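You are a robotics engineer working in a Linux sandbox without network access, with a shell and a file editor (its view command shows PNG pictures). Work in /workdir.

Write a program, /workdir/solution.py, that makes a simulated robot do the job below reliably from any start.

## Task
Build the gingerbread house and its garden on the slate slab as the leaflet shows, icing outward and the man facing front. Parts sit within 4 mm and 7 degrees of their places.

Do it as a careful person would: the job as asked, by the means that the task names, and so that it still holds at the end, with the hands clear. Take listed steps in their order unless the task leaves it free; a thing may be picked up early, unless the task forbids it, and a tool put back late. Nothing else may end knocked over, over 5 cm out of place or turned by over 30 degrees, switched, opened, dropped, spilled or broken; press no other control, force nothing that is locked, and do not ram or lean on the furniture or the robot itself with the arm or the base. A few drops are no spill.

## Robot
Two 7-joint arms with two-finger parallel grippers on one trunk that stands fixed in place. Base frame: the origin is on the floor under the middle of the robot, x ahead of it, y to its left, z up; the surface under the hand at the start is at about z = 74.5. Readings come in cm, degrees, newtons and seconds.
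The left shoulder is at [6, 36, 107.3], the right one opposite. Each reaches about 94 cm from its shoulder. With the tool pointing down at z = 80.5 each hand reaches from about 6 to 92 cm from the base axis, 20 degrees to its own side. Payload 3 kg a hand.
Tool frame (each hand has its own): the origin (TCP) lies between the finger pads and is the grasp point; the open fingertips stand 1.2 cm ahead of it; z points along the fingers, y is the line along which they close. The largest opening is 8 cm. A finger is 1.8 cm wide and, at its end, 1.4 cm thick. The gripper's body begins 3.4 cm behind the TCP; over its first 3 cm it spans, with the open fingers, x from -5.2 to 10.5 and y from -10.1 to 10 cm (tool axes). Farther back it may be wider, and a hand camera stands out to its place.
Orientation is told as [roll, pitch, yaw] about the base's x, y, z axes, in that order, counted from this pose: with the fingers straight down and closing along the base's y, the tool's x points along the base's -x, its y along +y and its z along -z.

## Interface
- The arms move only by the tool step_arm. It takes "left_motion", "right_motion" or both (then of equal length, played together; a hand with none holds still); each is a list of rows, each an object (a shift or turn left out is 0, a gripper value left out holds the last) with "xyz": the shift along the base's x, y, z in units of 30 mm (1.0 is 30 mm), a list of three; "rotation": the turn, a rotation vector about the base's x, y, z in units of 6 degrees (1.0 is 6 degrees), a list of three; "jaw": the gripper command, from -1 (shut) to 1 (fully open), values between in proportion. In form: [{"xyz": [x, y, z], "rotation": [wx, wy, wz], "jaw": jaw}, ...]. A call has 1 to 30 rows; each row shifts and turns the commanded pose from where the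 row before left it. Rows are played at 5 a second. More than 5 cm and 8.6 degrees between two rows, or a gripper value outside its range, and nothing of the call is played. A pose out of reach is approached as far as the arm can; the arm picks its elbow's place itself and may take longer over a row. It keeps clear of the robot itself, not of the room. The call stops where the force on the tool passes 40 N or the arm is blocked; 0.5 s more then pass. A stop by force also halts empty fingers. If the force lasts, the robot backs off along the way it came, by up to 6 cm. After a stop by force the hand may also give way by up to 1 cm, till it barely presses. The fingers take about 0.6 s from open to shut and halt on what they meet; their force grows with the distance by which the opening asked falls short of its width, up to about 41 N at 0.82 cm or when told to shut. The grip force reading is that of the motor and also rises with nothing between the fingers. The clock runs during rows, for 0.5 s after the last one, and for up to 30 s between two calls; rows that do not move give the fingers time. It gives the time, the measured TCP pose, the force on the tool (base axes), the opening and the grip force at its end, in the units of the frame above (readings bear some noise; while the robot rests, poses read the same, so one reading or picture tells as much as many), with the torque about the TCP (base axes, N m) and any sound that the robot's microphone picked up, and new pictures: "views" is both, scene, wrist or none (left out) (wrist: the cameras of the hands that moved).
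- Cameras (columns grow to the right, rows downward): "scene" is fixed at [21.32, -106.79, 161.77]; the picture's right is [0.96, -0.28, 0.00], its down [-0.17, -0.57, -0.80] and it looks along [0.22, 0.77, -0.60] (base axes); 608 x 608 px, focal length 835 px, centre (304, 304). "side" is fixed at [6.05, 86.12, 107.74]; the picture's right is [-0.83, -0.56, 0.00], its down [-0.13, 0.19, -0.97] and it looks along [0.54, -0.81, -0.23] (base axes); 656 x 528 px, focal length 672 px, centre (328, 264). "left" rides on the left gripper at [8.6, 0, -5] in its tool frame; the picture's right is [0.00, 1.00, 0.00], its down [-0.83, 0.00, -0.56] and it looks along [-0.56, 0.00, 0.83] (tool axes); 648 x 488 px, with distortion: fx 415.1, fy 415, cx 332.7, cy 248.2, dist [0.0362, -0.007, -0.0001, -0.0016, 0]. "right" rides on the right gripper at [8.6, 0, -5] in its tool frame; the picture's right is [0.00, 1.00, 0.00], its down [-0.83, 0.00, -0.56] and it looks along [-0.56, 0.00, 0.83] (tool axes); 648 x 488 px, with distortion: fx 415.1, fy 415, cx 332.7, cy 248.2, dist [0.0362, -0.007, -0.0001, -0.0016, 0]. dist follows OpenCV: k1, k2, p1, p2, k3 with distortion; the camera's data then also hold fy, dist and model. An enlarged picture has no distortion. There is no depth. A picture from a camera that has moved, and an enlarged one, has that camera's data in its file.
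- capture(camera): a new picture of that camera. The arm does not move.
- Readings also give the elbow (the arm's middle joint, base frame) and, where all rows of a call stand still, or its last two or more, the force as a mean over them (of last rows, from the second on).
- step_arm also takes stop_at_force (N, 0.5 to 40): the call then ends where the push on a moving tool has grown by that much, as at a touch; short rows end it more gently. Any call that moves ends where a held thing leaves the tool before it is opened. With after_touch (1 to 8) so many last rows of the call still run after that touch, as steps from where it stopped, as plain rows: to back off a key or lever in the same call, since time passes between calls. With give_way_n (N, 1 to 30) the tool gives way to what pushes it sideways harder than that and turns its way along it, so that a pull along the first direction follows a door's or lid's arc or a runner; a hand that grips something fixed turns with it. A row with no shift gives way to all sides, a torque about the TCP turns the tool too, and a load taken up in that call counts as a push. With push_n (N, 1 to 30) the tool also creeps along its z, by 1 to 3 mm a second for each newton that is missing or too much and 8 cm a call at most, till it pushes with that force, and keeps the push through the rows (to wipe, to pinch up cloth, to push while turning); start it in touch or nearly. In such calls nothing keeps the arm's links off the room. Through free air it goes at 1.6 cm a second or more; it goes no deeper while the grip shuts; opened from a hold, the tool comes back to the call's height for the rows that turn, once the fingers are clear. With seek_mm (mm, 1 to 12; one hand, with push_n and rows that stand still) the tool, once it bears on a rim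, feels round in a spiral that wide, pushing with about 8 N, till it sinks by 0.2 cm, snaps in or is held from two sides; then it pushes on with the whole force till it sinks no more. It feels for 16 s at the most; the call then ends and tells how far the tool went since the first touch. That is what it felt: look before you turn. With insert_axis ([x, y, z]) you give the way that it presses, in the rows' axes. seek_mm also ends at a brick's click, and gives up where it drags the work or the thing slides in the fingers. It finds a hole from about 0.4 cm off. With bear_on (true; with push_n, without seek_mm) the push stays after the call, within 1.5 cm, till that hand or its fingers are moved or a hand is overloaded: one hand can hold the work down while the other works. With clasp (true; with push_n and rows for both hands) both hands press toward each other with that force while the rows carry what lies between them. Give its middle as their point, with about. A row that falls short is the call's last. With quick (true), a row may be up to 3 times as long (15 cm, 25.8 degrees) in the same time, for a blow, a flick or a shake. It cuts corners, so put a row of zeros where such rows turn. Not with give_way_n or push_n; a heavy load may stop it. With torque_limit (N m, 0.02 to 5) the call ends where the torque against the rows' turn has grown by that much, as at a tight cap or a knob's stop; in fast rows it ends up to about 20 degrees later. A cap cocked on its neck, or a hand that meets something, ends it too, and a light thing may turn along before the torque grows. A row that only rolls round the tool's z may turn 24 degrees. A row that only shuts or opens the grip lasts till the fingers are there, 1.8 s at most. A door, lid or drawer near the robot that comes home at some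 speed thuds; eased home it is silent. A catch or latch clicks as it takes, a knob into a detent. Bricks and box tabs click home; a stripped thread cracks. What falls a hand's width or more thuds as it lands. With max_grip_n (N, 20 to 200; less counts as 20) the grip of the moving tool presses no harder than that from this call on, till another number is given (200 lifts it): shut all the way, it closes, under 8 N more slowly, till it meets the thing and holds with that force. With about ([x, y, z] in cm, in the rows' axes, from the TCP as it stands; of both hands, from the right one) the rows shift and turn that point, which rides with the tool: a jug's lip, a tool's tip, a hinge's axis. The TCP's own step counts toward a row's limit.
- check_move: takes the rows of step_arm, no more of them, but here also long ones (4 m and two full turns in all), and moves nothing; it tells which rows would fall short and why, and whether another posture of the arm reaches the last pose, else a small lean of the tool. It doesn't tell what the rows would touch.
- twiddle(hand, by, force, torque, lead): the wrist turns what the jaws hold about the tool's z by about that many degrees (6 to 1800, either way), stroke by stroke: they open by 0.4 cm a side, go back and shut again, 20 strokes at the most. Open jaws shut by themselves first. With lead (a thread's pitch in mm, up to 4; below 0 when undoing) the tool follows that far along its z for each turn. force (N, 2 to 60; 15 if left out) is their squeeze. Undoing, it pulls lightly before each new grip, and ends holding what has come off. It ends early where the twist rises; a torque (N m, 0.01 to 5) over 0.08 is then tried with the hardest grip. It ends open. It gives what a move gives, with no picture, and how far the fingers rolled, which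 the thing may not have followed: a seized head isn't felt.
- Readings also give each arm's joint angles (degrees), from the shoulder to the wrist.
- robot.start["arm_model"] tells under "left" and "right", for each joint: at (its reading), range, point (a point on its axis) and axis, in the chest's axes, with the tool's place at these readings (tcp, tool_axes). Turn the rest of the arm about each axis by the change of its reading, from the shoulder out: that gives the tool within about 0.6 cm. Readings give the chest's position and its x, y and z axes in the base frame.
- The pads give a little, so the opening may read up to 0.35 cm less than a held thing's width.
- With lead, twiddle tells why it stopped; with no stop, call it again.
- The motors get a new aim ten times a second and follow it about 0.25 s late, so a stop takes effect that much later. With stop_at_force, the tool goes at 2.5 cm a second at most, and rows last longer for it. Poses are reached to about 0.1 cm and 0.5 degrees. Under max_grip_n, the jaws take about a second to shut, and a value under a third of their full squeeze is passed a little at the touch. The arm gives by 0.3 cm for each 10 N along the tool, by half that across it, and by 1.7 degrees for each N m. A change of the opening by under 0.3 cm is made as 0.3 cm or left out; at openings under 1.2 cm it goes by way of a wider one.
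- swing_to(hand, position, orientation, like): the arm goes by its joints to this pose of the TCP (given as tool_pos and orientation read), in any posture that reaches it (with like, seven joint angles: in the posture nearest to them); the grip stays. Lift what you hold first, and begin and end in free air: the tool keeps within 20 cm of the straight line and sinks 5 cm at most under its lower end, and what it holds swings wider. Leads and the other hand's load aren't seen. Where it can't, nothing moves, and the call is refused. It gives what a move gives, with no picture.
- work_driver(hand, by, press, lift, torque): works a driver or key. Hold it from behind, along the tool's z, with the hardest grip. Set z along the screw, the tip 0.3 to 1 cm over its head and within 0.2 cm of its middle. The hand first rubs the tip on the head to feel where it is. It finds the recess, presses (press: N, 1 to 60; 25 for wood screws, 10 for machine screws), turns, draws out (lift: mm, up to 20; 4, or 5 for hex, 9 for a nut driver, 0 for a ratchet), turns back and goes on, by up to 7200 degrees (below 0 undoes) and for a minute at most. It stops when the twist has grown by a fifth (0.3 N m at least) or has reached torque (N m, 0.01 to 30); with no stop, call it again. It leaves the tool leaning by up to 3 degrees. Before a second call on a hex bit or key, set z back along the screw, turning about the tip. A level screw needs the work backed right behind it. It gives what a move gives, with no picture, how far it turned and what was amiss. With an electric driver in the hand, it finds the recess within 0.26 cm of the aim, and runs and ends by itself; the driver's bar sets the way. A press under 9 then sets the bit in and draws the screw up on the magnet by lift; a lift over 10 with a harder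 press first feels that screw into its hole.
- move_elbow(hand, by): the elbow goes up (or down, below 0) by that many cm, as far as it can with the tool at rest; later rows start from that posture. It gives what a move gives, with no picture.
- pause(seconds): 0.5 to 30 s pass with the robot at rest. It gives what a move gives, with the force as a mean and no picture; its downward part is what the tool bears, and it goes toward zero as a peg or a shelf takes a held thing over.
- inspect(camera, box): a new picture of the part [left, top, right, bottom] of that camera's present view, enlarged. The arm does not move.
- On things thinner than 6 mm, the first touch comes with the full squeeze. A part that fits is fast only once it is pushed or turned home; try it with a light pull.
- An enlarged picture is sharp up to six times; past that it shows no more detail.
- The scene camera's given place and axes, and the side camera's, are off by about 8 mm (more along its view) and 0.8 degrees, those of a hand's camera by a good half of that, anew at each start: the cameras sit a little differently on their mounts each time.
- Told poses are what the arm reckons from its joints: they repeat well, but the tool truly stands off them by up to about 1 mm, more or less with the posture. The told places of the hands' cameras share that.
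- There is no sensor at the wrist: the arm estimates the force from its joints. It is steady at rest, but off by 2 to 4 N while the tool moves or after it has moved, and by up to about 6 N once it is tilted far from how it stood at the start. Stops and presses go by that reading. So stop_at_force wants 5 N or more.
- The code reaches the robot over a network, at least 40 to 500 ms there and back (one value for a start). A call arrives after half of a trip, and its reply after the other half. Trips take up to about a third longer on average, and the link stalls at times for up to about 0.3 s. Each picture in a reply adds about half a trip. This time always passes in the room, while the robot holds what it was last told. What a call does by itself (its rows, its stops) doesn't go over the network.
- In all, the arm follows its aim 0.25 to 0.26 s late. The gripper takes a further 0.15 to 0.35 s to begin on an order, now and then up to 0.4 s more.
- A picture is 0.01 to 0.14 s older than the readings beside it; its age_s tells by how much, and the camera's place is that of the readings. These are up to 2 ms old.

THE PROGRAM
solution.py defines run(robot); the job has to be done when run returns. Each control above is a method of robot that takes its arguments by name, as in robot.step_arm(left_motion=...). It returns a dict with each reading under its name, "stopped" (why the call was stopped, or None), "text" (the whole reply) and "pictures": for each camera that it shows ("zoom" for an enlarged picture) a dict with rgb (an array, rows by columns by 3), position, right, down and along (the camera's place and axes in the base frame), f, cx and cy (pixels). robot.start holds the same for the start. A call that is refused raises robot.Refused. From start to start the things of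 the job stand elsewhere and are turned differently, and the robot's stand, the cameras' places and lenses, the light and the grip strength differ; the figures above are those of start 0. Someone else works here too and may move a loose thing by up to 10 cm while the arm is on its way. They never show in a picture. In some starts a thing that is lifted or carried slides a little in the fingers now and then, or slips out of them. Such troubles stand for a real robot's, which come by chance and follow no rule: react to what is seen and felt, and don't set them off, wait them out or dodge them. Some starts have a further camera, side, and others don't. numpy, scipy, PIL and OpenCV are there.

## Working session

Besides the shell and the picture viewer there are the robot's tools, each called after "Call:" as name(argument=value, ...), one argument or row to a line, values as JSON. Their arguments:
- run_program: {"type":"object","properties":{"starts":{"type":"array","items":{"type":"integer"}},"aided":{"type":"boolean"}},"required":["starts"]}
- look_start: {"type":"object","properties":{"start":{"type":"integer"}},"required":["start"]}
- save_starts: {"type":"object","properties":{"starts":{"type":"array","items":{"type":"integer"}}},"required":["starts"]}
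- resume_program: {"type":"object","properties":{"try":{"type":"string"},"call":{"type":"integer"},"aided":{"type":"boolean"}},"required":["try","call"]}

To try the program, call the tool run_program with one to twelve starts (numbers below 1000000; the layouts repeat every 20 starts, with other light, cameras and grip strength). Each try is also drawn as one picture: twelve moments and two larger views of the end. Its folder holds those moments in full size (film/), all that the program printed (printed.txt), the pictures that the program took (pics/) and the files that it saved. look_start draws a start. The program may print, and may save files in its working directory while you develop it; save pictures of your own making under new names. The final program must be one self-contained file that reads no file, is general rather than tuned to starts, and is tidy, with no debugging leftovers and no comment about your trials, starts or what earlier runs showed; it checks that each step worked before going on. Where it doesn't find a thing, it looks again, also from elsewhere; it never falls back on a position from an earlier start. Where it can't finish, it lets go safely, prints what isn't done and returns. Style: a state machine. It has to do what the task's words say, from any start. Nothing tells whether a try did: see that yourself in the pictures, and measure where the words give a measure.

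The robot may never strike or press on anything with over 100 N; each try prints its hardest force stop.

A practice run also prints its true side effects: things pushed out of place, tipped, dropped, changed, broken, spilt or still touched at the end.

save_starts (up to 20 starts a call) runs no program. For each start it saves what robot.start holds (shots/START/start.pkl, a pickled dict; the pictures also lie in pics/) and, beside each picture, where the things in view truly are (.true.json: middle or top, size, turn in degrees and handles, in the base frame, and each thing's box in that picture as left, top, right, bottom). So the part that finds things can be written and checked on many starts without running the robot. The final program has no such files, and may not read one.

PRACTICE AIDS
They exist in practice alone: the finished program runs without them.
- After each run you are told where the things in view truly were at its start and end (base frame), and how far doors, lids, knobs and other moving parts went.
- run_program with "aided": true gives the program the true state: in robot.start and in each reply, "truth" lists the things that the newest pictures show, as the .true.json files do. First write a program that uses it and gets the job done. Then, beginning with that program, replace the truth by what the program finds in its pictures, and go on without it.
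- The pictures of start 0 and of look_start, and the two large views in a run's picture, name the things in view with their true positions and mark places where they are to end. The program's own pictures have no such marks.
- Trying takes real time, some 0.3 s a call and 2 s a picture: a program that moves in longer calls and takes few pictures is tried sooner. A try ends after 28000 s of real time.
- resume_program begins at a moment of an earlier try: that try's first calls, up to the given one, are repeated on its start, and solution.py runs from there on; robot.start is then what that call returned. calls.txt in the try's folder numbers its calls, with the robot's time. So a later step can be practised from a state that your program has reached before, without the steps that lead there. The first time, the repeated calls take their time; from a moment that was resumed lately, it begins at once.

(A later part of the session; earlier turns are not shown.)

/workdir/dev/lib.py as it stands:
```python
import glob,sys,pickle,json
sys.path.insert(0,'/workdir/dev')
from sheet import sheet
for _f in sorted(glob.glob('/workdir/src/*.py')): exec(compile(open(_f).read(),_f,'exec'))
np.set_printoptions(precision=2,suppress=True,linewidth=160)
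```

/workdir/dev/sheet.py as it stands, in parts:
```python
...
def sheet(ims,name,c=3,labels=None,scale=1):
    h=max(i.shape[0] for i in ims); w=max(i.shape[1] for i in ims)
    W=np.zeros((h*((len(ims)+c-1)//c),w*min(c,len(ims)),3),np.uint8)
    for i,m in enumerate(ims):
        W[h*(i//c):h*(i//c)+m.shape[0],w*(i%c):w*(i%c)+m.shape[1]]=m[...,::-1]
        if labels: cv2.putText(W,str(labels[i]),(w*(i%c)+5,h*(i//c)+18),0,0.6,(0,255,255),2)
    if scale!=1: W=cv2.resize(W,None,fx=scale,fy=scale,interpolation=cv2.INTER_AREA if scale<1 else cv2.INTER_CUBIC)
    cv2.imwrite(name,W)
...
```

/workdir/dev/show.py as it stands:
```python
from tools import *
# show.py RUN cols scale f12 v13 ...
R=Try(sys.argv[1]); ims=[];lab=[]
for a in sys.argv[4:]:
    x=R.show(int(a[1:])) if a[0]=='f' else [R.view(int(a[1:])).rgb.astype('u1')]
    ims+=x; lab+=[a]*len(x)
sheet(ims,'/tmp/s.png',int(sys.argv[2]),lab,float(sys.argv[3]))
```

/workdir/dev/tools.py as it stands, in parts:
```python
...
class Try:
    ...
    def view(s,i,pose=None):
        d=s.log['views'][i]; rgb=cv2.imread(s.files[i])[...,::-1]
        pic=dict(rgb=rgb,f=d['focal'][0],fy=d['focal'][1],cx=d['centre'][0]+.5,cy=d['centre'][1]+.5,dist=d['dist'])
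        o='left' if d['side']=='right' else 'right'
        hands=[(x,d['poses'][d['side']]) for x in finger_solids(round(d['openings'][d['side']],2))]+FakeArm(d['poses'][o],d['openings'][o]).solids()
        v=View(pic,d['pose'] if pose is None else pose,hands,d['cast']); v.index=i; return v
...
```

Call:
run_program(
  starts=[2,3,4,5],
  aided=true,
)

```text
start 2: the program ran to its end; ended at 1673 s after 714 calls; force stops 0; side effects: none; picture: runs/011_start2/film.png
truly, at the start (base frame, cm): slate slab middle [52.1, -7.5, 75.6], turned -95.0 degrees; gingerbread wall middle [38.9, 22.2, 78.3], turned -86.0 degrees; gingerbread door gable middle [53.4, 23.2, 80.9], turned -86.0 degrees; short biscuit tree middle [38.1, 33.7, 78.3], turned -86.0 degrees; tall biscuit tree middle [52.6, 34.6, 79.3], turned -86.0 degrees; gingerbread roof middle [45.0, -32.0, 76.4], turned -90.0 degrees; gingerbread wall middle [45.9, 22.7, 78.3], turned -86.0 degrees; gingerbread plain gable middle [61.3, 23.7, 80.9], turned -86.0 degrees; short biscuit tree middle [45.1, 34.1, 78.3], turned -86.0 degrees; tall biscuit tree middle [60.6, 35.2, 79.3], turned -86.0 degrees; gingerbread roof middle [37.4, -47.6, 76.4], turned -13.0 degrees; gingerbread man middle [63.0, -32.5, 78.6], turned -90.0 degrees; chocolate biscuit fence middle [63.0, -42.5, 77.0], turned -90.0 degrees; candy stick middle [56.5, -37.5, 76.6], turned 1.0 degrees; first biscuit board middle [50.1, 26.9, 75.3], turned -86.0 degrees; second biscuit board middle [52.0, -38.5, 75.4], turned -90.0 degrees
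truly, at the end (base frame, cm): slate slab middle [52.1, -7.5, 75.6], turned -95.0 degrees; gingerbread wall middle [54.9, -3.3, 78.9], turned 175.0 degrees; gingerbread door gable middle [50.0, -7.4, 81.5], turned -95.0 degrees; short biscuit tree middle [56.9, 3.3, 78.9], turned 85.0 degrees; tall biscuit tree middle [56.9, 3.4, 79.9], turned -4.0 degrees; gingerbread roof middle [54.3, -11.3, 85.6], turned 85.0 degrees; gingerbread wall middle [54.2, -12.2, 78.9], turned -4.0 degrees; gingerbread plain gable middle [59.1, -8.1, 81.5], turned 86.0 degrees; short biscuit tree middle [55.1, -19.1, 78.9], turned -95.0 degrees; tall biscuit tree middle [55.1, -19.1, 79.9], turned 175.0 degrees; gingerbread roof middle [54.8, -4.2, 85.6], turned -95.0 degrees; gingerbread man middle [45.8, 1.5, 79.2], turned -95.0 degrees; chocolate biscuit fence middle [50.9, -31.0, 75.6], turned -97.0 degrees; candy stick middle [54.6, -7.8, 87.7], turned 85.0 degrees; second biscuit board middle [52.0, -38.5, 75.4], turned -90.0 degrees
[carry] Trouble: the right arm was stopped on its way
[recover] Trouble: the fence slipped out of the fingers
[locate] Trouble: no grip fits the fence
[locate] Trouble: no grip fits the fence
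[locate] Trouble: no grip fits the fence
[locate] Trouble: no grip fits the fence
[locate] Trouble: no grip fits the fence
[locate] Trouble: no grip fits the fence
[locate] Trouble: no grip fits the fence
[locate] Trouble: no grip fits the fence
[locate] Trouble: no grip fits the fence
[locate] Trouble: no grip fits the fence
[locate] Trouble: no grip fits the fence
[locate] Trouble: no grip fits the fence
[locate] Trouble: no grip fits the fence
[locate] Trouble: no grip fits the fence
[locate] Trouble: no grip fits the fence
[locate] Trouble: no grip fits the fence
[locate] Trouble: no grip fits the fence
[locate] Trouble: no grip fits the fence
[locate] Trouble: no grip fits the fence
[locate] Trouble: no grip fits the fence
[locate] Trouble: no grip fits the fence
Not done: fence.

start 3: the program ran to its end; ended at 1513 s after 718 calls; force stops 0; side effects: none; picture: runs/011_start3/film.png
truly, at the start (base frame, cm): slate slab middle [41.3, -2.1, 75.6], turned -90.0 degrees; gingerbread wall middle [35.9, 27.5, 78.3], turned -93.0 degrees; gingerbread door gable middle [50.4, 26.6, 80.9], turned -93.0 degrees; short biscuit tree middle [36.6, 39.0, 78.3], turned -93.0 degrees; tall biscuit tree middle [51.1, 38.1, 79.3], turned -93.0 degrees; gingerbread roof middle [37.6, -26.2, 76.4], turned -92.0 degrees; gingerbread wall middle [42.9, 27.1, 78.3], turned -93.0 degrees; gingerbread plain gable middle [58.4, 26.1, 80.9], turned -93.0 degrees; short biscuit tree middle [43.6, 38.6, 78.3], turned -93.0 degrees; tall biscuit tree middle [59.1, 37.6, 79.3], turned -93.0 degrees; gingerbread roof middle [40.6, -43.9, 76.4], turned -170.0 degrees; gingerbread man middle [55.6, -27.3, 78.6], turned -92.0 degrees; chocolate biscuit fence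 middle [55.2, -37.3, 77.0], turned -92.0 degrees; candy stick middle [48.9, -32.0, 76.6], turned 0.0 degrees; first biscuit board middle [47.6, 30.8, 75.3], turned -93.0 degrees; gingerbread leaflet middle [84.4, 0.3, 87.8], turned -94.0 degrees
truly, at the end (base frame, cm): slate slab middle [41.3, -2.1, 75.6], turned -90.0 degrees; gingerbread wall middle [43.7, 2.4, 78.9], turned -180.0 degrees; gingerbread door gable middle [39.2, -2.1, 81.5], turned -90.0 degrees; short biscuit tree middle [45.2, 9.2, 78.9], turned -90.0 degrees; tall biscuit tree middle [45.1, 9.2, 79.9], turned 1.0 degrees; gingerbread roof middle [43.8, 1.5, 85.6], turned 90.0 degrees; gingerbread wall middle [43.8, -6.6, 78.9], turned 1.0 degrees; gingerbread plain gable middle [48.3, -2.1, 81.5], turned 90.0 degrees; short biscuit tree middle [45.3, -13.4, 78.9], turned 90.0 degrees; tall biscuit tree middle [45.2, -13.4, 79.9], turned -180.0 degrees; gingerbread roof middle [43.7, -5.7, 85.6], turned -90.0 degrees; gingerbread man middle [34.2, 6.3, 79.2], turned -89.0 degrees; chocolate biscuit fence middle [59.8, -14.2, 74.8], turned -90.0 degrees; candy stick middle [43.7, -2.1, 87.7], turned -90.0 degrees; second biscuit board middle [44.4, -32.9, 75.4], turned -92.0 degrees; first biscuit board middle [47.7, 30.8, 75.3], turned -93.0 degrees
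[locate] Trouble: no grip fits the fence
[locate] Trouble: no grip fits the fence
[locate] Trouble: no grip fits the fence
[locate] Trouble: no grip fits the fence
[locate] Trouble: no grip fits the fence
[locate] Trouble: no grip fits the fence
[locate] Trouble: no grip fits the fence
[locate] Trouble: no grip fits the fence
[locate] Trouble: no grip fits the fence
[locate] Trouble: no grip fits the fence
[locate] Trouble: no grip fits the fence
[locate] Trouble: no grip fits the fence
[locate] Trouble: no grip fits the fence
[locate] Trouble: no grip fits the fence
[locate] Trouble: no grip fits the fence
[locate] Trouble: no grip fits the fence
[locate] Trouble: no grip fits the fence
Not done: fence.

start 4: the program ran to its end; ended at 928 s after 578 calls; force stops 0; side effects: none; picture: runs/011_start4/film.png
truly, at the start (base frame, cm): slate slab middle [49.4, 8.3, 75.6], turned -93.0 degrees; gingerbread wall middle [35.1, 36.8, 78.3], turned -92.0 degrees; gingerbread door gable middle [49.6, 36.2, 80.9], turned -92.0 degrees; short biscuit tree middle [35.5, 48.2, 78.3], turned -92.0 degrees; tall biscuit tree middle [50.0, 47.7, 79.3], turned -92.0 degrees; gingerbread roof middle [36.8, -15.1, 76.4], turned 103.0 degrees; gingerbread wall middle [42.1, 36.5, 78.3], turned -92.0 degrees; gingerbread plain gable middle [57.6, 35.9, 80.9], turned -92.0 degrees; short biscuit tree middle [42.5, 48.0, 78.3], turned -92.0 degrees; tall biscuit tree middle [58.0, 47.4, 79.3], turned -92.0 degrees; gingerbread roof middle [36.5, -34.5, 76.4], turned 39.0 degrees; gingerbread man middle [58.0, -17.5, 78.6], turned -90.0 degrees; chocolate biscuit fence middle [58.0, -27.5, 77.0], turned -90.0 degrees; candy stick middle [51.5, -22.5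, 76.6], turned 1.0 degrees; first biscuit board middle [46.7, 40.3, 75.3], turned -92.0 degrees; second biscuit board middle [47.0, -23.5, 75.4], turned -90.0 degrees
truly, at the end (base frame, cm): slate slab middle [49.4, 8.3, 75.6], turned -93.0 degrees; gingerbread wall middle [52.2, 12.6, 78.9], turned 177.0 degrees; gingerbread door gable middle [47.5, 8.4, 81.5], turned -93.0 degrees; short biscuit tree middle [54.1, 19.3, 78.9], turned -93.0 degrees; tall biscuit tree middle [54.0, 19.3, 79.9], turned 177.0 degrees; gingerbread roof middle [51.7, 4.6, 85.6], turned 87.0 degrees; gingerbread wall middle [51.7, 3.6, 78.9], turned -3.0 degrees; gingerbread plain gable middle [56.4, 7.9, 81.5], turned 87.0 degrees; short biscuit tree middle [52.9, -3.2, 78.9], turned 87.0 degrees; tall biscuit tree middle [52.9, -3.2, 79.9], turned 177.0 degrees; gingerbread roof middle [52.2, 11.7, 85.6], turned -93.0 degrees; gingerbread man middle [43.0, 17.2, 79.2], turned -93.0 degrees; chocolate biscuit fence middle [41.9, 0.1, 77.6], turned -93.0 degrees; candy stick middle [51.8, 8.2, 87.8], turned -93.0 degrees; first biscuit board middle [46.8, 40.3, 75.3], turned -92.0 degrees
truly, parts that move: pink mailer left outer wall turns from 90 (shut) to 0 (open) degrees: -0 at the start, -0 to -0 on the way, -0 at the end
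[insert] Trouble: the stick does not go in
[insert] Trouble: the fence does not go in
The house and its garden are built.

start 5: the program ran to its end; ended at 1140 s after 589 calls; force stops 0; side effects: none; picture: runs/011_start5/film.png
truly, at the start (base frame, cm): slate slab middle [46.1, -5.7, 75.6], turned -88.0 degrees; gingerbread wall middle [35.6, 23.0, 78.3], turned -89.0 degrees; gingerbread door gable middle [50.1, 23.2, 80.9], turned -89.0 degrees; short biscuit tree middle [35.4, 34.5, 78.3], turned -89.0 degrees; tall biscuit tree middle [49.9, 34.7, 79.3], turned -89.0 degrees; gingerbread roof middle [34.0, -30.4, 76.4], turned -177.0 degrees; gingerbread wall middle [42.6, 23.1, 78.3], turned -89.0 degrees; gingerbread plain gable middle [58.1, 23.4, 80.9], turned -89.0 degrees; short biscuit tree middle [42.4, 34.6, 78.3], turned -89.0 degrees; tall biscuit tree middle [57.9, 34.9, 79.3], turned -89.0 degrees; gingerbread roof middle [43.2, -47.1, 76.4], turned 178.0 degrees; gingerbread man middle [58.0, -32.5, 78.6], turned -90.0 degrees; chocolate biscuit fence middle [58.0, -42.5, 77.0], turned -90.0 degrees; candy stick middle [51.5, -37.5, 76.6], turned 0.0 degrees; first biscuit board middle [47.1, 27.2, 75.3], turned -89.0 degrees; gingerbread leaflet middle [84.0, -8.0, 87.8], turned -92.0 degrees
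truly, at the end (base frame, cm): slate slab middle [46.1, -5.7, 75.6], turned -88.0 degrees; gingerbread wall middle [48.4, -1.1, 78.9], turned -178.0 degrees; gingerbread door gable middle [44.2, -5.8, 81.5], turned -88.0 degrees; short biscuit tree middle [49.7, 5.7, 78.9], turned 93.0 degrees; tall biscuit tree middle [49.7, 5.7, 79.9], turned -177.0 degrees; gingerbread roof middle [48.4, -2.1, 85.6], turned 92.0 degrees; gingerbread wall middle [48.8, -10.1, 78.9], turned 2.0 degrees; gingerbread plain gable middle [53.1, -5.5, 81.5], turned 92.0 degrees; short biscuit tree middle [50.6, -16.8, 78.9], turned -88.0 degrees; tall biscuit tree middle [50.5, -16.8, 79.9], turned -178.0 degrees; gingerbread roof middle [48.7, -9.2, 85.6], turned -88.0 degrees; gingerbread man middle [38.8, 2.5, 79.2], turned -87.0 degrees; chocolate biscuit fence middle [39.5, -14.4, 77.6], turned -88.0 degrees; candy stick middle [48.5, -5.7, 87.7], turned 92.0 degrees; second biscuit board middle [47.0, -38.5, 75.4], turned -90.0 degrees
[lift] Trouble: the roof slipped out of the fingers
[insert] Trouble: the tall tree does not go in
[insert] Trouble: the tall tree does not go in
The house and its garden are built.
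```

```bash
cd /workdir; for s in 2 3; do echo "== $s"; awk '/locate \[fence\]/{f=1} f' runs/011_start$s/trace.txt | grep -v "slab v" | cut -c1-190 | head -48; done
```

```text
== 2
locate [fence] call 440 t 764.4 real 1063
   fit#182 fence v[175] agree 0.79 seen 93 [-0.32  0.08  0.18 -0.69  0.28 11.68]
   transfer right [-0.   -0.18  2.3 ] w 6.4 tilt 30 30 drop 0.05 cost 4.7 10s
reach [fence] call 444 t 770.7 real 1080
   fit#183 fence v[176] agree 0.88 seen 54 [ 0.04 -0.03  0.09  0.23 -0.1   1.41]
grasp [fence] call 447 t 787.6 real 1092
   fit#184 fence v[177] agree 0.35 seen 27 [-0.04  0.06 -0.04 -0.02 -0.22 -0.07]
   closed 6.03
lift [fence] call 451 t 791.6 real 1098
carry [fence] call 452 t 796.0 real 1102
   setting right [-0.   -0.18  2.3 ] w 6.0 tilt 30 30 drop 0.05 cost 0.9 0s
   REFUSED swing_to it found no way there; nothing moved
   REFUSED swing_to it found no way there; nothing moved
   STOP right stopped (right hand): the held thing left the tool; the commanded pose is now the measured ['heard: thud'] [-0.7, -3.0, 0.0] left to go [-15.64  16.18   5.72] w 4.74
>> Trouble: the right arm was stopped on its way
recover [fence] call 458 t 802.9 real 1113
>> Trouble: the fence slipped out of the fingers
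recover [fence] call 459 t 802.9 real 1114
search [fence] call 460 t 802.9 real 1116
   identify#189 v[178, 179, 180, 181] 1/1 3s fence [ 50.9 -31.1  75.6] up [ 0.   -1.    0.01]
   fit#190 stick v[178, 179, 180, 181] agree 0.48 seen 85 [ 0.06  0.08 -0.01  0.    0.04  0.24]
   fit#191 tall tree v[178, 179, 180, 181] agree 0.53 seen 485 [ 0.01 -0.02 -0.07  0.29  0.17  0.18]
   fit#192 tall tree v[178, 179, 180, 181] agree 0.70 seen 16 [-0.03 -0.05  0.03  0.18  0.3  -0.09]
   fit#193 man v[178, 179, 180, 181] agree 0.70 seen 56 [ 0.01 -0.    0.06  0.    0.97 -0.86]
   fit#194 fence v[178, 179, 180, 181] agree 0.92 seen 329 [ 0.   -0.    0.    0.06 -0.21 -0.  ]
choose [fence] call 470 t 832.3 real 1143
locate [fence] call 470 t 832.3 real 1143
   fit#196 fence v[183] agree 0.90 seen 105 [ 0.01  0.04  0.02  0.45 -0.13  0.14]
   transfer NO PLAN 0s
   fetch NO PLAN 17s
>> Trouble: no grip fits the fence
recover [fence] call 473 t 839.1 real 1167
search [fence] call 474 t 839.1 real 1180
   fit#201 stick v[184, 185, 186, 187] agree 0.52 seen 118 [0.03 0.01 0.03 0.25 0.13 0.23]
   fit#202 tall tree v[184, 185, 186, 187] agree 0.52 seen 420 [ 0.02 -0.   -0.09  0.42  0.19  0.09]
   fit#203 tall tree v[184, 185, 186, 187] agree 0.62 seen 24 [-0.07 -0.04  0.06  0.05  0.38  0.43]
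   fit#204 man v[184, 185, 186, 187] agree 0.71 seen 55 [-0.02  0.04  0.08  0.31 -0.45  0.56]
   fit#205 fence v[184, 185, 186, 187] agree 0.87 seen 348 [ 0.02 -0.02 -0.06 -0.3   0.01 -0.08]
choose [fence] call 482 t 877.4 real 1198
locate [fence] call 482 t 877.4 real 1199
   fit#207 fence v[189] agree 0.89 seen 113 [ 0.01  0.   -0.01  0.08 -0.08 -0.  ]
   transfer NO PLAN 0s
   fetch NO PLAN 15s
>> Trouble: no grip fits the fence
recover [fence] call 485 t 880.9 real 1220
search [fence] call 486 t 880.9 real 1233
   fit#212 stick v[190, 191, 192, 193] agree 0.53 seen 120 [0.03 0.02 0.01 0.21 0.21 0.48]
   fit#213 tall tree v[190, 191, 192, 193] agree 0.52 seen 418 [ 0.01 -0.01 -0.08  0.43  0.13 -0.04]
== 3
locate [fence] call 437 t 781.3 real 1052
   fit#179 fence v[172] agree 0.79 seen 85 [-0.24  0.07 -0.05 -0.56 -0.99  9.08]
   transfer right [-0.   -0.09  2.34] w 6.4 tilt 16 15 drop 0.05 cost 5.6 10s
reach [fence] call 441 t 788.1 real 1069
   fit#180 fence v[173] agree 0.44 seen 63 [-0.09 -0.01  0.04  0.25  0.05  1.31]
grasp [fence] call 444 t 806.1 real 1082
   fit#181 fence v[174] agree 0.39 seen 47 [0.01 0.02 0.04 0.23 0.27 0.15]
   closed 6.02
lift [fence] call 448 t 810.2 real 1088
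carry [fence] call 449 t 814.3 real 1091
   setting right [ 0.   -0.09  2.34] w 6.02 tilt 16 15 drop 0.05 cost 2.1 0s
   fit#184 fence v[175, 177] agree 0.42 seen 50 tool [-0.53 -0.09 -0.13  1.01 14.55  0.2 ]
align [fence] call 456 t 826.9 real 1116
   setting NO PLAN 0s
carry [fence] call 456 t 826.9 real 1116
   setting NO PLAN 0s
present [fence] call 456 t 826.9 real 1116
   handover NO PLAN 0s
put_down [fence] call 456 t 826.9 real 1116
   REFUSED swing_to it found no way there; nothing moved
   STOP right stopped in row 10 (right hand): the force on the tool changed by as much as was asked; the [] [-0.1, 1.6, 0.2] left to go [ 0.05 -0.04 -1.71] w 6.02
search [fence] call 463 t 843.2 real 1138
   fit#189 stick v[178, 179, 180, 181] agree 0.44 seen 91 [-0.05 -0.04  0.    0.48 -0.01  0.17]
   fit#190 tall tree v[178, 179, 180, 181] agree 0.61 seen 9 [-0.02 -0.06 -0.06  0.08  0.12  0.19]
   fit#191 tall tree v[178, 179, 180, 181] agree 0.42 seen 418 [ 0.01  0.02 -0.05  0.1   0.32  0.1 ]
   fit#192 man v[178, 179, 180, 181] agree 0.75 seen 34 [-0.03 -0.04  0.    0.31  0.63  0.11]
   fit#193 fence v[178, 179, 180, 181] agree 0.42 seen 281 [ 0.03 -0.16 -0.19 -1.69  1.29 -0.4 ]
choose [fence] call 473 t 869.4 real 1162
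locate [fence] call 473 t 869.4 real 1162
   fit#195 fence v[183] agree 0.27 seen 80 [ 0.07 -0.08 -0.01 -0.92  1.49 -0.58]
   fit#197 fence v[185] agree 0.40 seen 82 [ 0.03 -0.16 -0.01 -1.49  0.47 -0.15]
   transfer left [-0.   -0.09  2.34] w 6.4 tilt 29 15 drop 0.05 cost 4.1 13s
reach [fence] call 479 t 877.6 real 1185
   fit#198 fence v[186] agree 0.29 seen 80 [ 0.09  0.05  0.02  0.01  0.34 -0.01]
grasp [fence] call 484 t 903.9 real 1206
   fit#199 fence v[187] agree 0.28 seen 70 [ 0.12  0.07  0.03 -0.01  0.27  0.04]
   closed 6.02
lift [fence] call 488 t 907.8 real 1212
carry [fence] call 489 t 912.1 real 1216
   setting left [ 0.   -0.09  2.34] w 6.02 tilt 29 15 drop 0.05 cost 0.5 0s
   fit#202 fence v[188, 190] agree 0.41 seen 56 tool [-0.71 -0.11  0.17 -0.25 17.55 -0.93]
align [fence] call 496 t 924.6 real 1243
   setting NO PLAN 0s
carry [fence] call 496 t 924.6 real 1243
   setting NO PLAN 0s
present [fence] call 496 t 924.6 real 1243
   handover NO PLAN 0s
put_down [fence] call 496 t 924.6 real 1243
```

View /workdir/runs/011_start4/film.png

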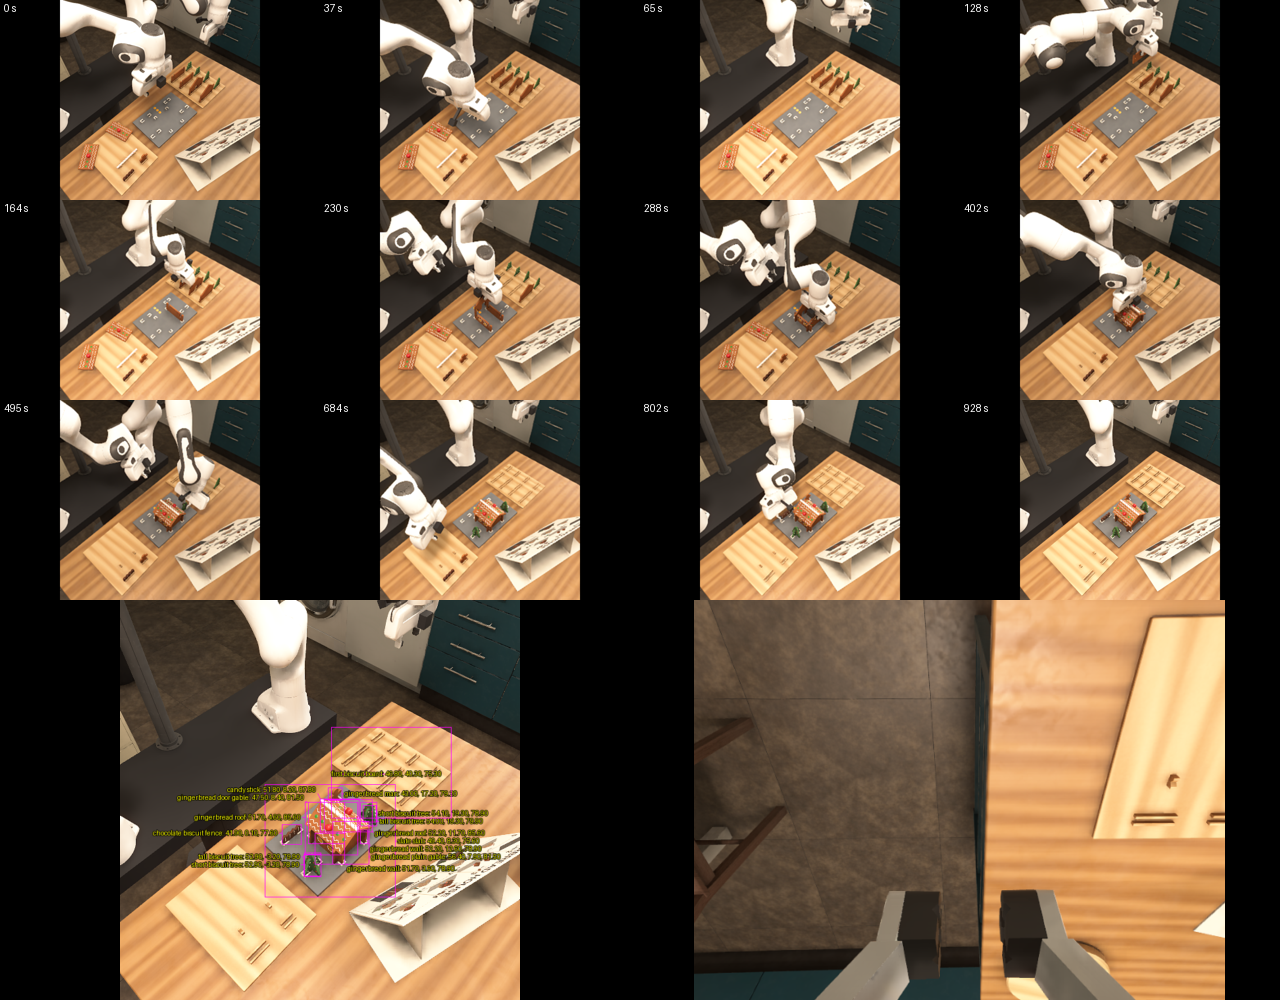

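```bash
cd /workdir && export PYTHONPATH=dev:$PYTHONPATH; for s in 4 5; do echo "== $s"; awk '/locate \[left tall/{f=1} f' runs/011_start$s/trace.txt | grep -v "slab v" | grep -v -E "^(choose|reach|grasp|lift|release|check|>> The)" | cut -c1-200 | head -70; done; python3 dev/show.py 011_start3 2 1 f184 f180 f181
```

```text
== 4
locate [left tall tree] call 375 t 559.6 real 781
   fit#163 tall tree v[148] agree 0.67 seen 148 [ 0.06 -0.27  0.15  0.58  0.31 -1.56]
   transfer left [-0.   -0.    4.95] w 3.6 tilt 1 0 drop 0.05 cost 3.1 7s
   fit#164 tall tree v[149] agree 0.65 seen 152 [ 0.    0.14 -0.19 -0.57  0.12  0.52]
   fit#165 tall tree v[150] agree 0.70 seen 130 [ 0.02 -0.03  0.01 -0.03  0.05  0.13]
   closed 3.3
carry [left tall tree] call 389 t 591.3 real 815
   setting left [-0.   -0.    4.95] w 3.3 tilt 0 0 drop 0.05 cost 0.1 0s
   fit#168 tall tree v[151, 153] agree 0.56 seen 275 tool [ 0.17  0.01 -0.01 -0.18 -0.01  0.34]
align [left tall tree] call 396 t 600.1 real 828
insert [left tall tree] call 397 t 601.7 real 829
   fit#171 tall tree v[154, 156] agree 0.49 seen 163 tool [-0.03 -0.01 -0.01  0.7   0.02 -0.2 ]
   fit#174 tall tree v[157, 159] agree 0.59 seen 253 [ 0.01 -0.    0.04  0.29 -0.02  0.26]
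locate [right tall tree] call 409 t 614.7 real 849
   fit#176 tall tree v[161] agree 0.67 seen 149 [ 0.03 -0.22  0.11  0.61  0.14 -1.53]
   transfer left [0.   0.17 5.23] w 3.6 tilt 15 15 drop 0.05 cost 3.7 11s
   fit#177 tall tree v[162] agree 0.62 seen 132 [-0.06  0.16 -0.15 -0.49 -0.04  0.4 ]
   fit#178 tall tree v[163] agree 0.65 seen 131 [ 0.03 -0.04  0.02 -0.01  0.19  0.05]
   closed 3.32
carry [right tall tree] call 422 t 646.5 real 885
   setting left [-0.    0.17  5.23] w 3.32 tilt 15 15 drop 0.05 cost 0.2 0s
   fit#181 tall tree v[164, 166] agree 0.57 seen 268 tool [ 0.03 -0.05 -0.07  0.23  0.22 -0.11]
align [right tall tree] call 430 t 660.8 real 906
insert [right tall tree] call 431 t 662.5 real 908
   fit#184 tall tree v[167, 169] agree 0.42 seen 183 tool [ 0.02  0.03 -0.06 -0.07  0.08 -0.14]
   fit#187 tall tree v[170, 172] agree 0.57 seen 278 [ 0.1   0.02  0.08  0.07 -0.13 -0.07]
locate [man] call 443 t 675.6 real 929
   fit#189 man v[174] agree 0.61 seen 131 [-0.1  -0.25  0.13  0.11 -0.03 -0.33]
   transfer right [0.   0.   5.65] w 0.7 tilt 0 0 drop 0.05 cost 1.6 1s
   fit#190 man v[175] agree 0.59 seen 49 [ 0.15  0.06 -0.    0.52 -0.31  0.68]
   fit#191 man v[176] agree 0.70 seen 49 [ 0.    0.01 -0.02  0.25 -0.24  0.15]
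   closed 0.68
carry [man] call 456 t 696.6 real 954
   setting right [ 0.   -0.    5.65] w 0.68 tilt 1 0 drop 0.05 cost 0.1 0s
   fit#194 man v[177, 179] agree 0.66 seen 124 tool [-0.11  0.01  0.12  0.01  0.65  0.05]
align [man] call 463 t 713.4 real 989
insert [man] call 464 t 715.2 real 991
   fit#197 man v[180, 182] agree 0.59 seen 96 tool [-0.08 -0.02  0.05 -0.    0.01 -0.26]
   fit#200 man v[183, 185] agree 0.61 seen 124 [ 0.03  0.01  0.08  0.11 -0.1   0.27]
locate [fence] call 475 t 724.4 real 1013
   fit#202 fence v[187] agree 0.90 seen 84 [ 0.05 -0.21  0.01  0.3  -0.03  0.12]
   transfer left [-0.   -0.18  2.3 ] w 6.4 tilt 30 30 drop 0.05 cost 4.6 13s
   fit#203 fence v[188] agree 0.85 seen 48 [-0.02  0.02  0.08  0.11 -0.03 -0.1 ]
   fit#204 fence v[189] agree 0.40 seen 41 [-0.05 -0.05  0.03  0.01  0.12 -0.07]
   closed 6.0
carry [fence] call 489 t 758.5 real 1057
   setting left [ 0.   -0.18  2.3 ] w 6.0 tilt 30 30 drop 0.05 cost 0.9 0s
   fit#207 fence v[190, 192] agree 0.35 seen 110 tool [-0.22 -0.06  0.06 -0.99 -0.63 -1.61]
align [fence] call 496 t 771.0 real 1080
insert [fence] call 497 t 772.9 real 1082
   STOP left stopped in row 10 (left hand): the force on the tool changed by as much as was asked; the  [] [0.6, 1.7, -1.6] left to go [-0.    0.04 -0.29] w 6.0
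   fit#210 fence v[193, 195] agree 0.49 seen 64 tool [-1.22  0.13 -0.28  1.54 38.32  0.54]
   STOP left stopped in row 4 (left hand): the force on the tool changed by as much as was asked; the c [] [1.2, 1.3, -1.0] left to go [ 1.05  0.05 -0.16] w 6.0
   fit#213 fence v[196, 198] agree 0.40 seen 61 tool [-0.05  0.09  0.01 -0.09  1.07  0.08]
>> Trouble: the fence does not go in
recover [fence] call 506 t 779.2 real 1100
search [fence] call 508 t 783.4 real 1107
   fit#218 stick v[199, 200, 201, 202] agree 0.64 seen 334 [-0.07 -0.01  0.06  0.18 -0.09 -0.01]
   fit#219 tall tree v[199, 200, 201, 202] agree 0.55 seen 420 [-0.02 -0.04 -0.04  0.01  0.15  0.46]
   fit#220 tall tree v[199, 200, 201, 202] agree 0.62 seen 174 [-0.02  0.04 -0.07 -0.42 -0.28 -0.19]
   fit#221 man v[199, 200, 201, 202] agree 0.56 seen 140 [ 0.04  0.02  0.04 -0.96 -0.1   0.19]
carry [fence] call 516 t 797.0 real 1131
   setting NO PLAN 0s
present [fence] call 516 t 797.0 real 1131
   handover NO PLAN 0s
put_down [fence] call 516 t 797.0 real 1131
   STOP left stopped in row 14 (left hand): the force on the tool changed by as much as was asked; the  [] [2.1, 2.8, -0.7] left to go [-0.05 -0.03 -0.73] w 6.0
search [fence] call 523 t 820.4 real 1165
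   fit#226 stick v[203, 204, 205, 206] agree 0.35 seen 8 [-0.09  0.07 -0.02  0.01  0.26  0.37]
   fit#227 tall tree v[203, 204, 205, 206] agree 0.69 seen 10 [-0.01 -0.01  0.01 -0.03 -0.01  0.03]
== 5
locate [left tall tree] call 377 t 741.6 real 978
   fit#167 tall tree v[150] agree 0.66 seen 146 [ 0.18 -0.14  0.03  0.4   0.09  0.13]
   transfer left [0.   0.   4.95] w 3.6 tilt 0 0 drop 0.05 cost 3.1 8s
   fit#168 tall tree v[151] agree 0.67 seen 150 [-0.09  0.19 -0.13 -0.26  0.07 -0.23]
   fit#169 tall tree v[152] agree 0.72 seen 129 [ 0.   -0.06  0.04 -0.02  0.06 -0.01]
   closed 3.33
carry [left tall tree] call 390 t 776.0 real 1017
   setting left [0.   0.   4.95] w 3.3 tilt 0 0 drop 0.05 cost 0.1 0s
   fit#172 tall tree v[153, 155] agree 0.50 seen 278 tool [ 0.2   0.09 -0.1   0.02 -0.07  0.62]
align [left tall tree] call 397 t 785.1 real 1033
insert [left tall tree] call 398 t 788.3 real 1036
   fit#175 tall tree v[156, 158] agree 0.47 seen 145 tool [-0.49 -0.07  0.29  0.07  2.4  -0.11]
   fit#178 tall tree v[159, 161] agree 0.47 seen 142 tool [-0.08 -0.    0.05 -0.    0.51 -0.16]
>> Trouble: the tall tree does not go in
recover [left tall tree] call 408 t 798.0 real 1059
search [left tall tree] call 410 t 808.9 real 1068
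   fit#182 stick v[162, 163, 164] agree 0.61 seen 343 [ 0.04  0.02  0.01 -0.22  0.07  0.01]
   fit#183 tall tree v[162, 163, 164] agree 0.47 seen 62 [ 0.16  0.12  0.01 -0.36  0.64  0.57]
   fit#184 short tree v[162, 163, 164] agree 0.59 seen 244 [ 0.01  0.   -0.04  0.03 -0.21  0.11]
   fit#185 short tree v[162, 163, 164] agree 0.71 seen 320 [-0.03  0.   -0.02  0.29  0.16 -0.52]
   fit#186 man v[162, 163, 164] agree 0.00 seen 0 [0. 0. 0. 0. 0. 0.]
   fit#187 fence v[162, 163, 164] agree 0.00 seen 0 [0. 0. 0. 0. 0. 0.]
carry [left tall tree] call 417 t 822.1 real 1087
   setting left [-0.01  0.38  5.17] w 3.3 tilt 0 3 drop 0.05 cost 0.1 0s
   fit#190 tall tree v[165, 167] agree 0.51 seen 271 tool [ 0.53  0.03 -0.33 -0.   -2.99  0.46]
align [left tall tree] call 424 t 830.4 real 1102
   setting left [-0.04 -0.15  4.84] w 3.3 tilt 3 0 drop 0.05 cost 0.5 0s
   fit#193 tall tree v[168, 170] agree 0.49 seen 265 tool [ 0.01  0.01  0.01 -0.11 -0.14  0.07]
align [left tall tree] call 428 t 834.0 real 1109
insert [left tall tree] call 429 t 837.5 real 1111
   fit#196 tall tree v[171, 173] agree 0.47 seen 158 tool [-0.32 -0.03  0.19  0.08  2.37 -0.99]
   fit#199 tall tree v[174, 176] agree 0.45 seen 162 tool [-0.   -0.01  0.   -0.11 -0.04 -0.05]
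>> Trouble: the tall tree does not go in
recover [left tall tree] call 439 t 847.1 real 1134
search [left tall tree] call 441 t 857.9 real 1143
   fit#203 stick v[177, 178, 179] agree 0.60 seen 372 [0.04 0.02 0.03 0.51 0.01 0.03]
   fit#204 tall tree v[177, 178, 179] agree 0.46 seen 61 [ 0.16  0.12 -0.   -0.15  0.75  0.38]
   fit#205 short tree v[177, 178, 179] agree 0.58 seen 253 [ 0.02 -0.   -0.03 -0.03 -0.19  0.39]
   fit#206 short tree v[177, 178, 179] agree 0.71 seen 307 [-0.03  0.01 -0.    0.31  0.13 -0.45]
   fit#207 man v[177, 178, 179] agree 0.00 seen 0 [0. 0. 0. 0. 0. 0.]
   fit#208 fence v[177, 178, 179] agree 0.00 seen 0 [0. 0. 0. 0. 0. 0.]
carry [left tall tree] call 449 t 873.4 real 1166
   setting left [-0.    0.17  5.02] w 3.3 tilt 0 2 drop 0.05 cost 0.1 0s
   fit#211 tall tree v[180, 182] agree 0.52 seen 281 tool [ 0.34  0.01 -0.2   0.02 -2.12  0.58]
align [left tall tree] call 456 t 882.2 real 1181
   setting left [-0.02 -0.17  4.83] w 3.3 tilt 2 0 drop 0.05 cost 0.5 0s
   fit#214 tall tree v[183, 185] agree 0.51 seen 274 tool [-0.01  0.03 -0.08  0.    0.01  0.36]
align [left tall tree] call 460 t 885.5 real 1188
insert [left tall tree] call 461 t 888.7 real 1190
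   fit#217 tall tree v[186, 188] agree 0.46 seen 159 tool [-0.03 -0.03  0.06  0.8  -0.04 -0.11]
   fit#220 tall tree v[189, 191] agree 0.58 seen 252 [ 0.05  0.04  0.06 -0.06 -0.08  0.27]
locate [right tall tree] call 473 t 905.6 real 1224
   fit#222 tall tree v[193] agree 0.67 seen 151 [ 0.16 -0.    0.14  0.5   0.13  0.09]
   transfer left [-0.   -0.17  5.23] w 3.6 tilt 15 15 drop 0.05 cost 3.7 10s
   fit#223 tall tree v[194] agree 0.64 seen 130 [-0.17  0.04 -0.17 -0.28 -0.05 -0.18]
   fit#224 tall tree v[195] agree 0.66 seen 137 [ 0.07 -0.03  0.02 -0.06  0.24 -0.01]
   closed 3.3
carry [right tall tree] call 486 t 941.5 real 1268
   setting left [ 0.   -0.17  5.23] w 3.3 tilt 15 15 drop 0.05 cost 0.2 0s
   fit#227 tall tree v[196, 198] agree 0.51 seen 280 tool [ 0.    0.07  0.06  4.38 -0.14  0.94]
align [right tall tree] call 494 t 957.2 real 1293
   setting left [-0.07 -0.19  5.28] w 3.28 tilt 15 16 drop 0.05 cost 0.3 0s
   fit#230 tall tree v[199, 201] agree 0.52 seen 273 tool [-0.02  0.03  0.12  2.27  0.    0.78]
align [right tall tree] call 498 t 960.9 real 1300
   setting left [-0.12 -0.2   5.39] w 3.25 tilt 16 17 drop 0.05 cost 0.2 0s
   fit#233 tall tree v[202, 204] agree 0.52 seen 272 tool [-0.01 -0.02 -0.04  0.21 -0.03 -0.06]
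align [right tall tree] call 502 t 964.3 real 1307
insert [right tall tree] call 503 t 967.7 real 1309
   fit#236 tall tree v[205, 207] agree 0.44 seen 194 tool [-0.    0.02 -0.01  0.32  0.35  0.48]
   fit#239 tall tree v[208, 210] agree 0.55 seen 268 [-0.01  0.04  0.06 -0.05  0.17 -0.7 ]
```

View /tmp/s.png

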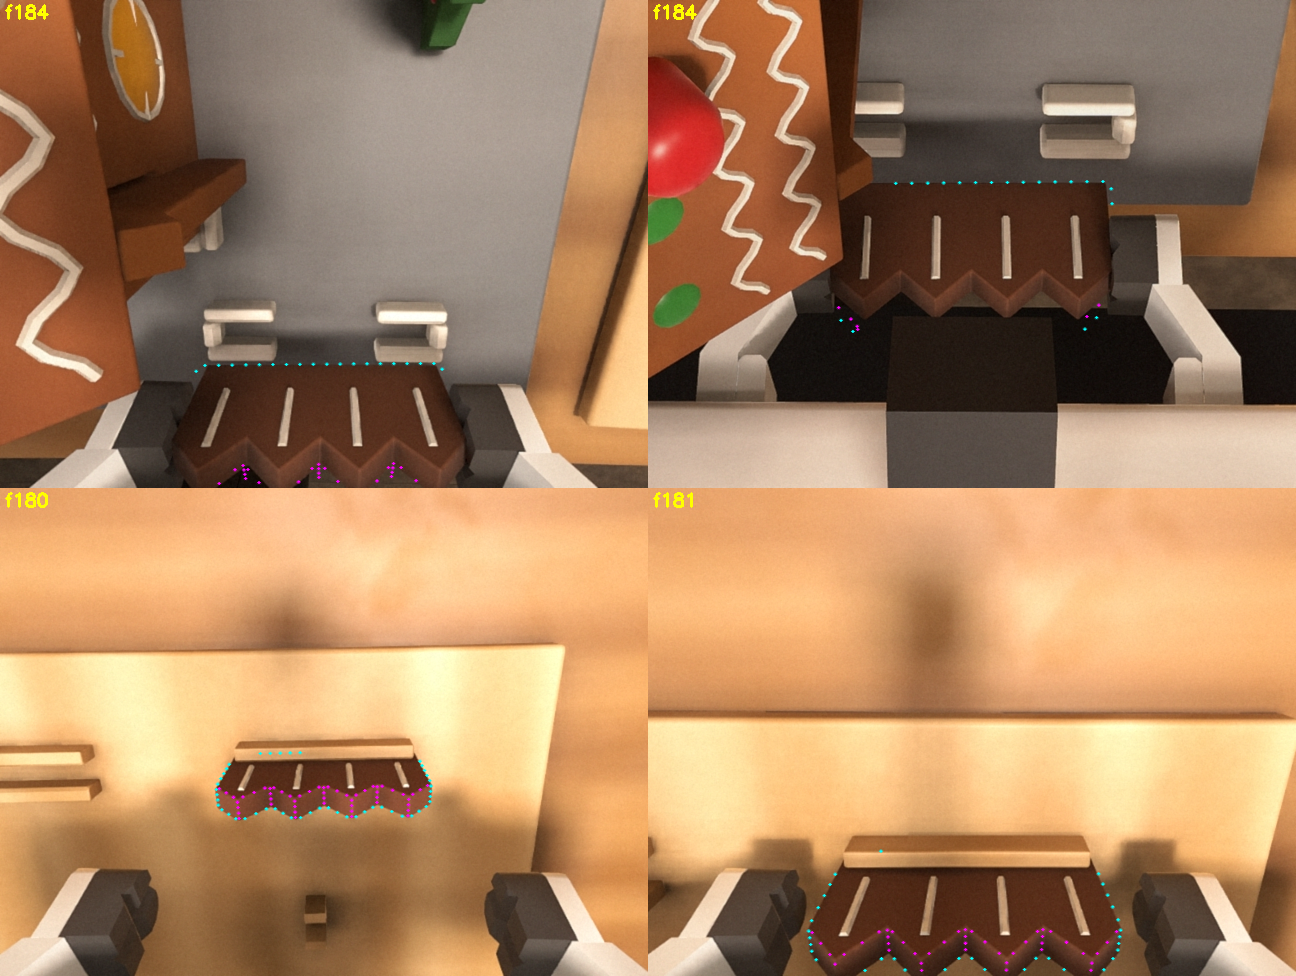

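```bash
cd /workdir && export PYTHONPATH=dev:$PYTHONPATH; python3 dev/show.py 011_start5 2 1 f172 f175 f227; python3 - <<'E'
from tools import *
R=Try('011_start3')
a=R.view(173).rgb.astype('u1'); b=R.view(175).rgb.astype('u1')
g=lambda im:(255*(im/255.)**0.55).astype('u1')
ims=[cv2.resize(g(a[360:488,30:200]),None,fx=4,fy=4,interpolation=cv2.INTER_CUBIC),cv2.resize(g(a[360:488,450:620]),None,fx=4,fy=4,interpolation=cv2.INTER_CUBIC),cv2.resize(g(b[360:488,90:260]),None,fx=4,fy=4,interpolation=cv2.INTER_CUBIC),cv2.resize(g(b[360:488,400:570]),None,fx=4,fy=4,interpolation=cv2.INTER_CUBIC)]
sheet(ims,'/tmp/s2.png',2,['']*4,1)
E
```

```text
(no output)
```

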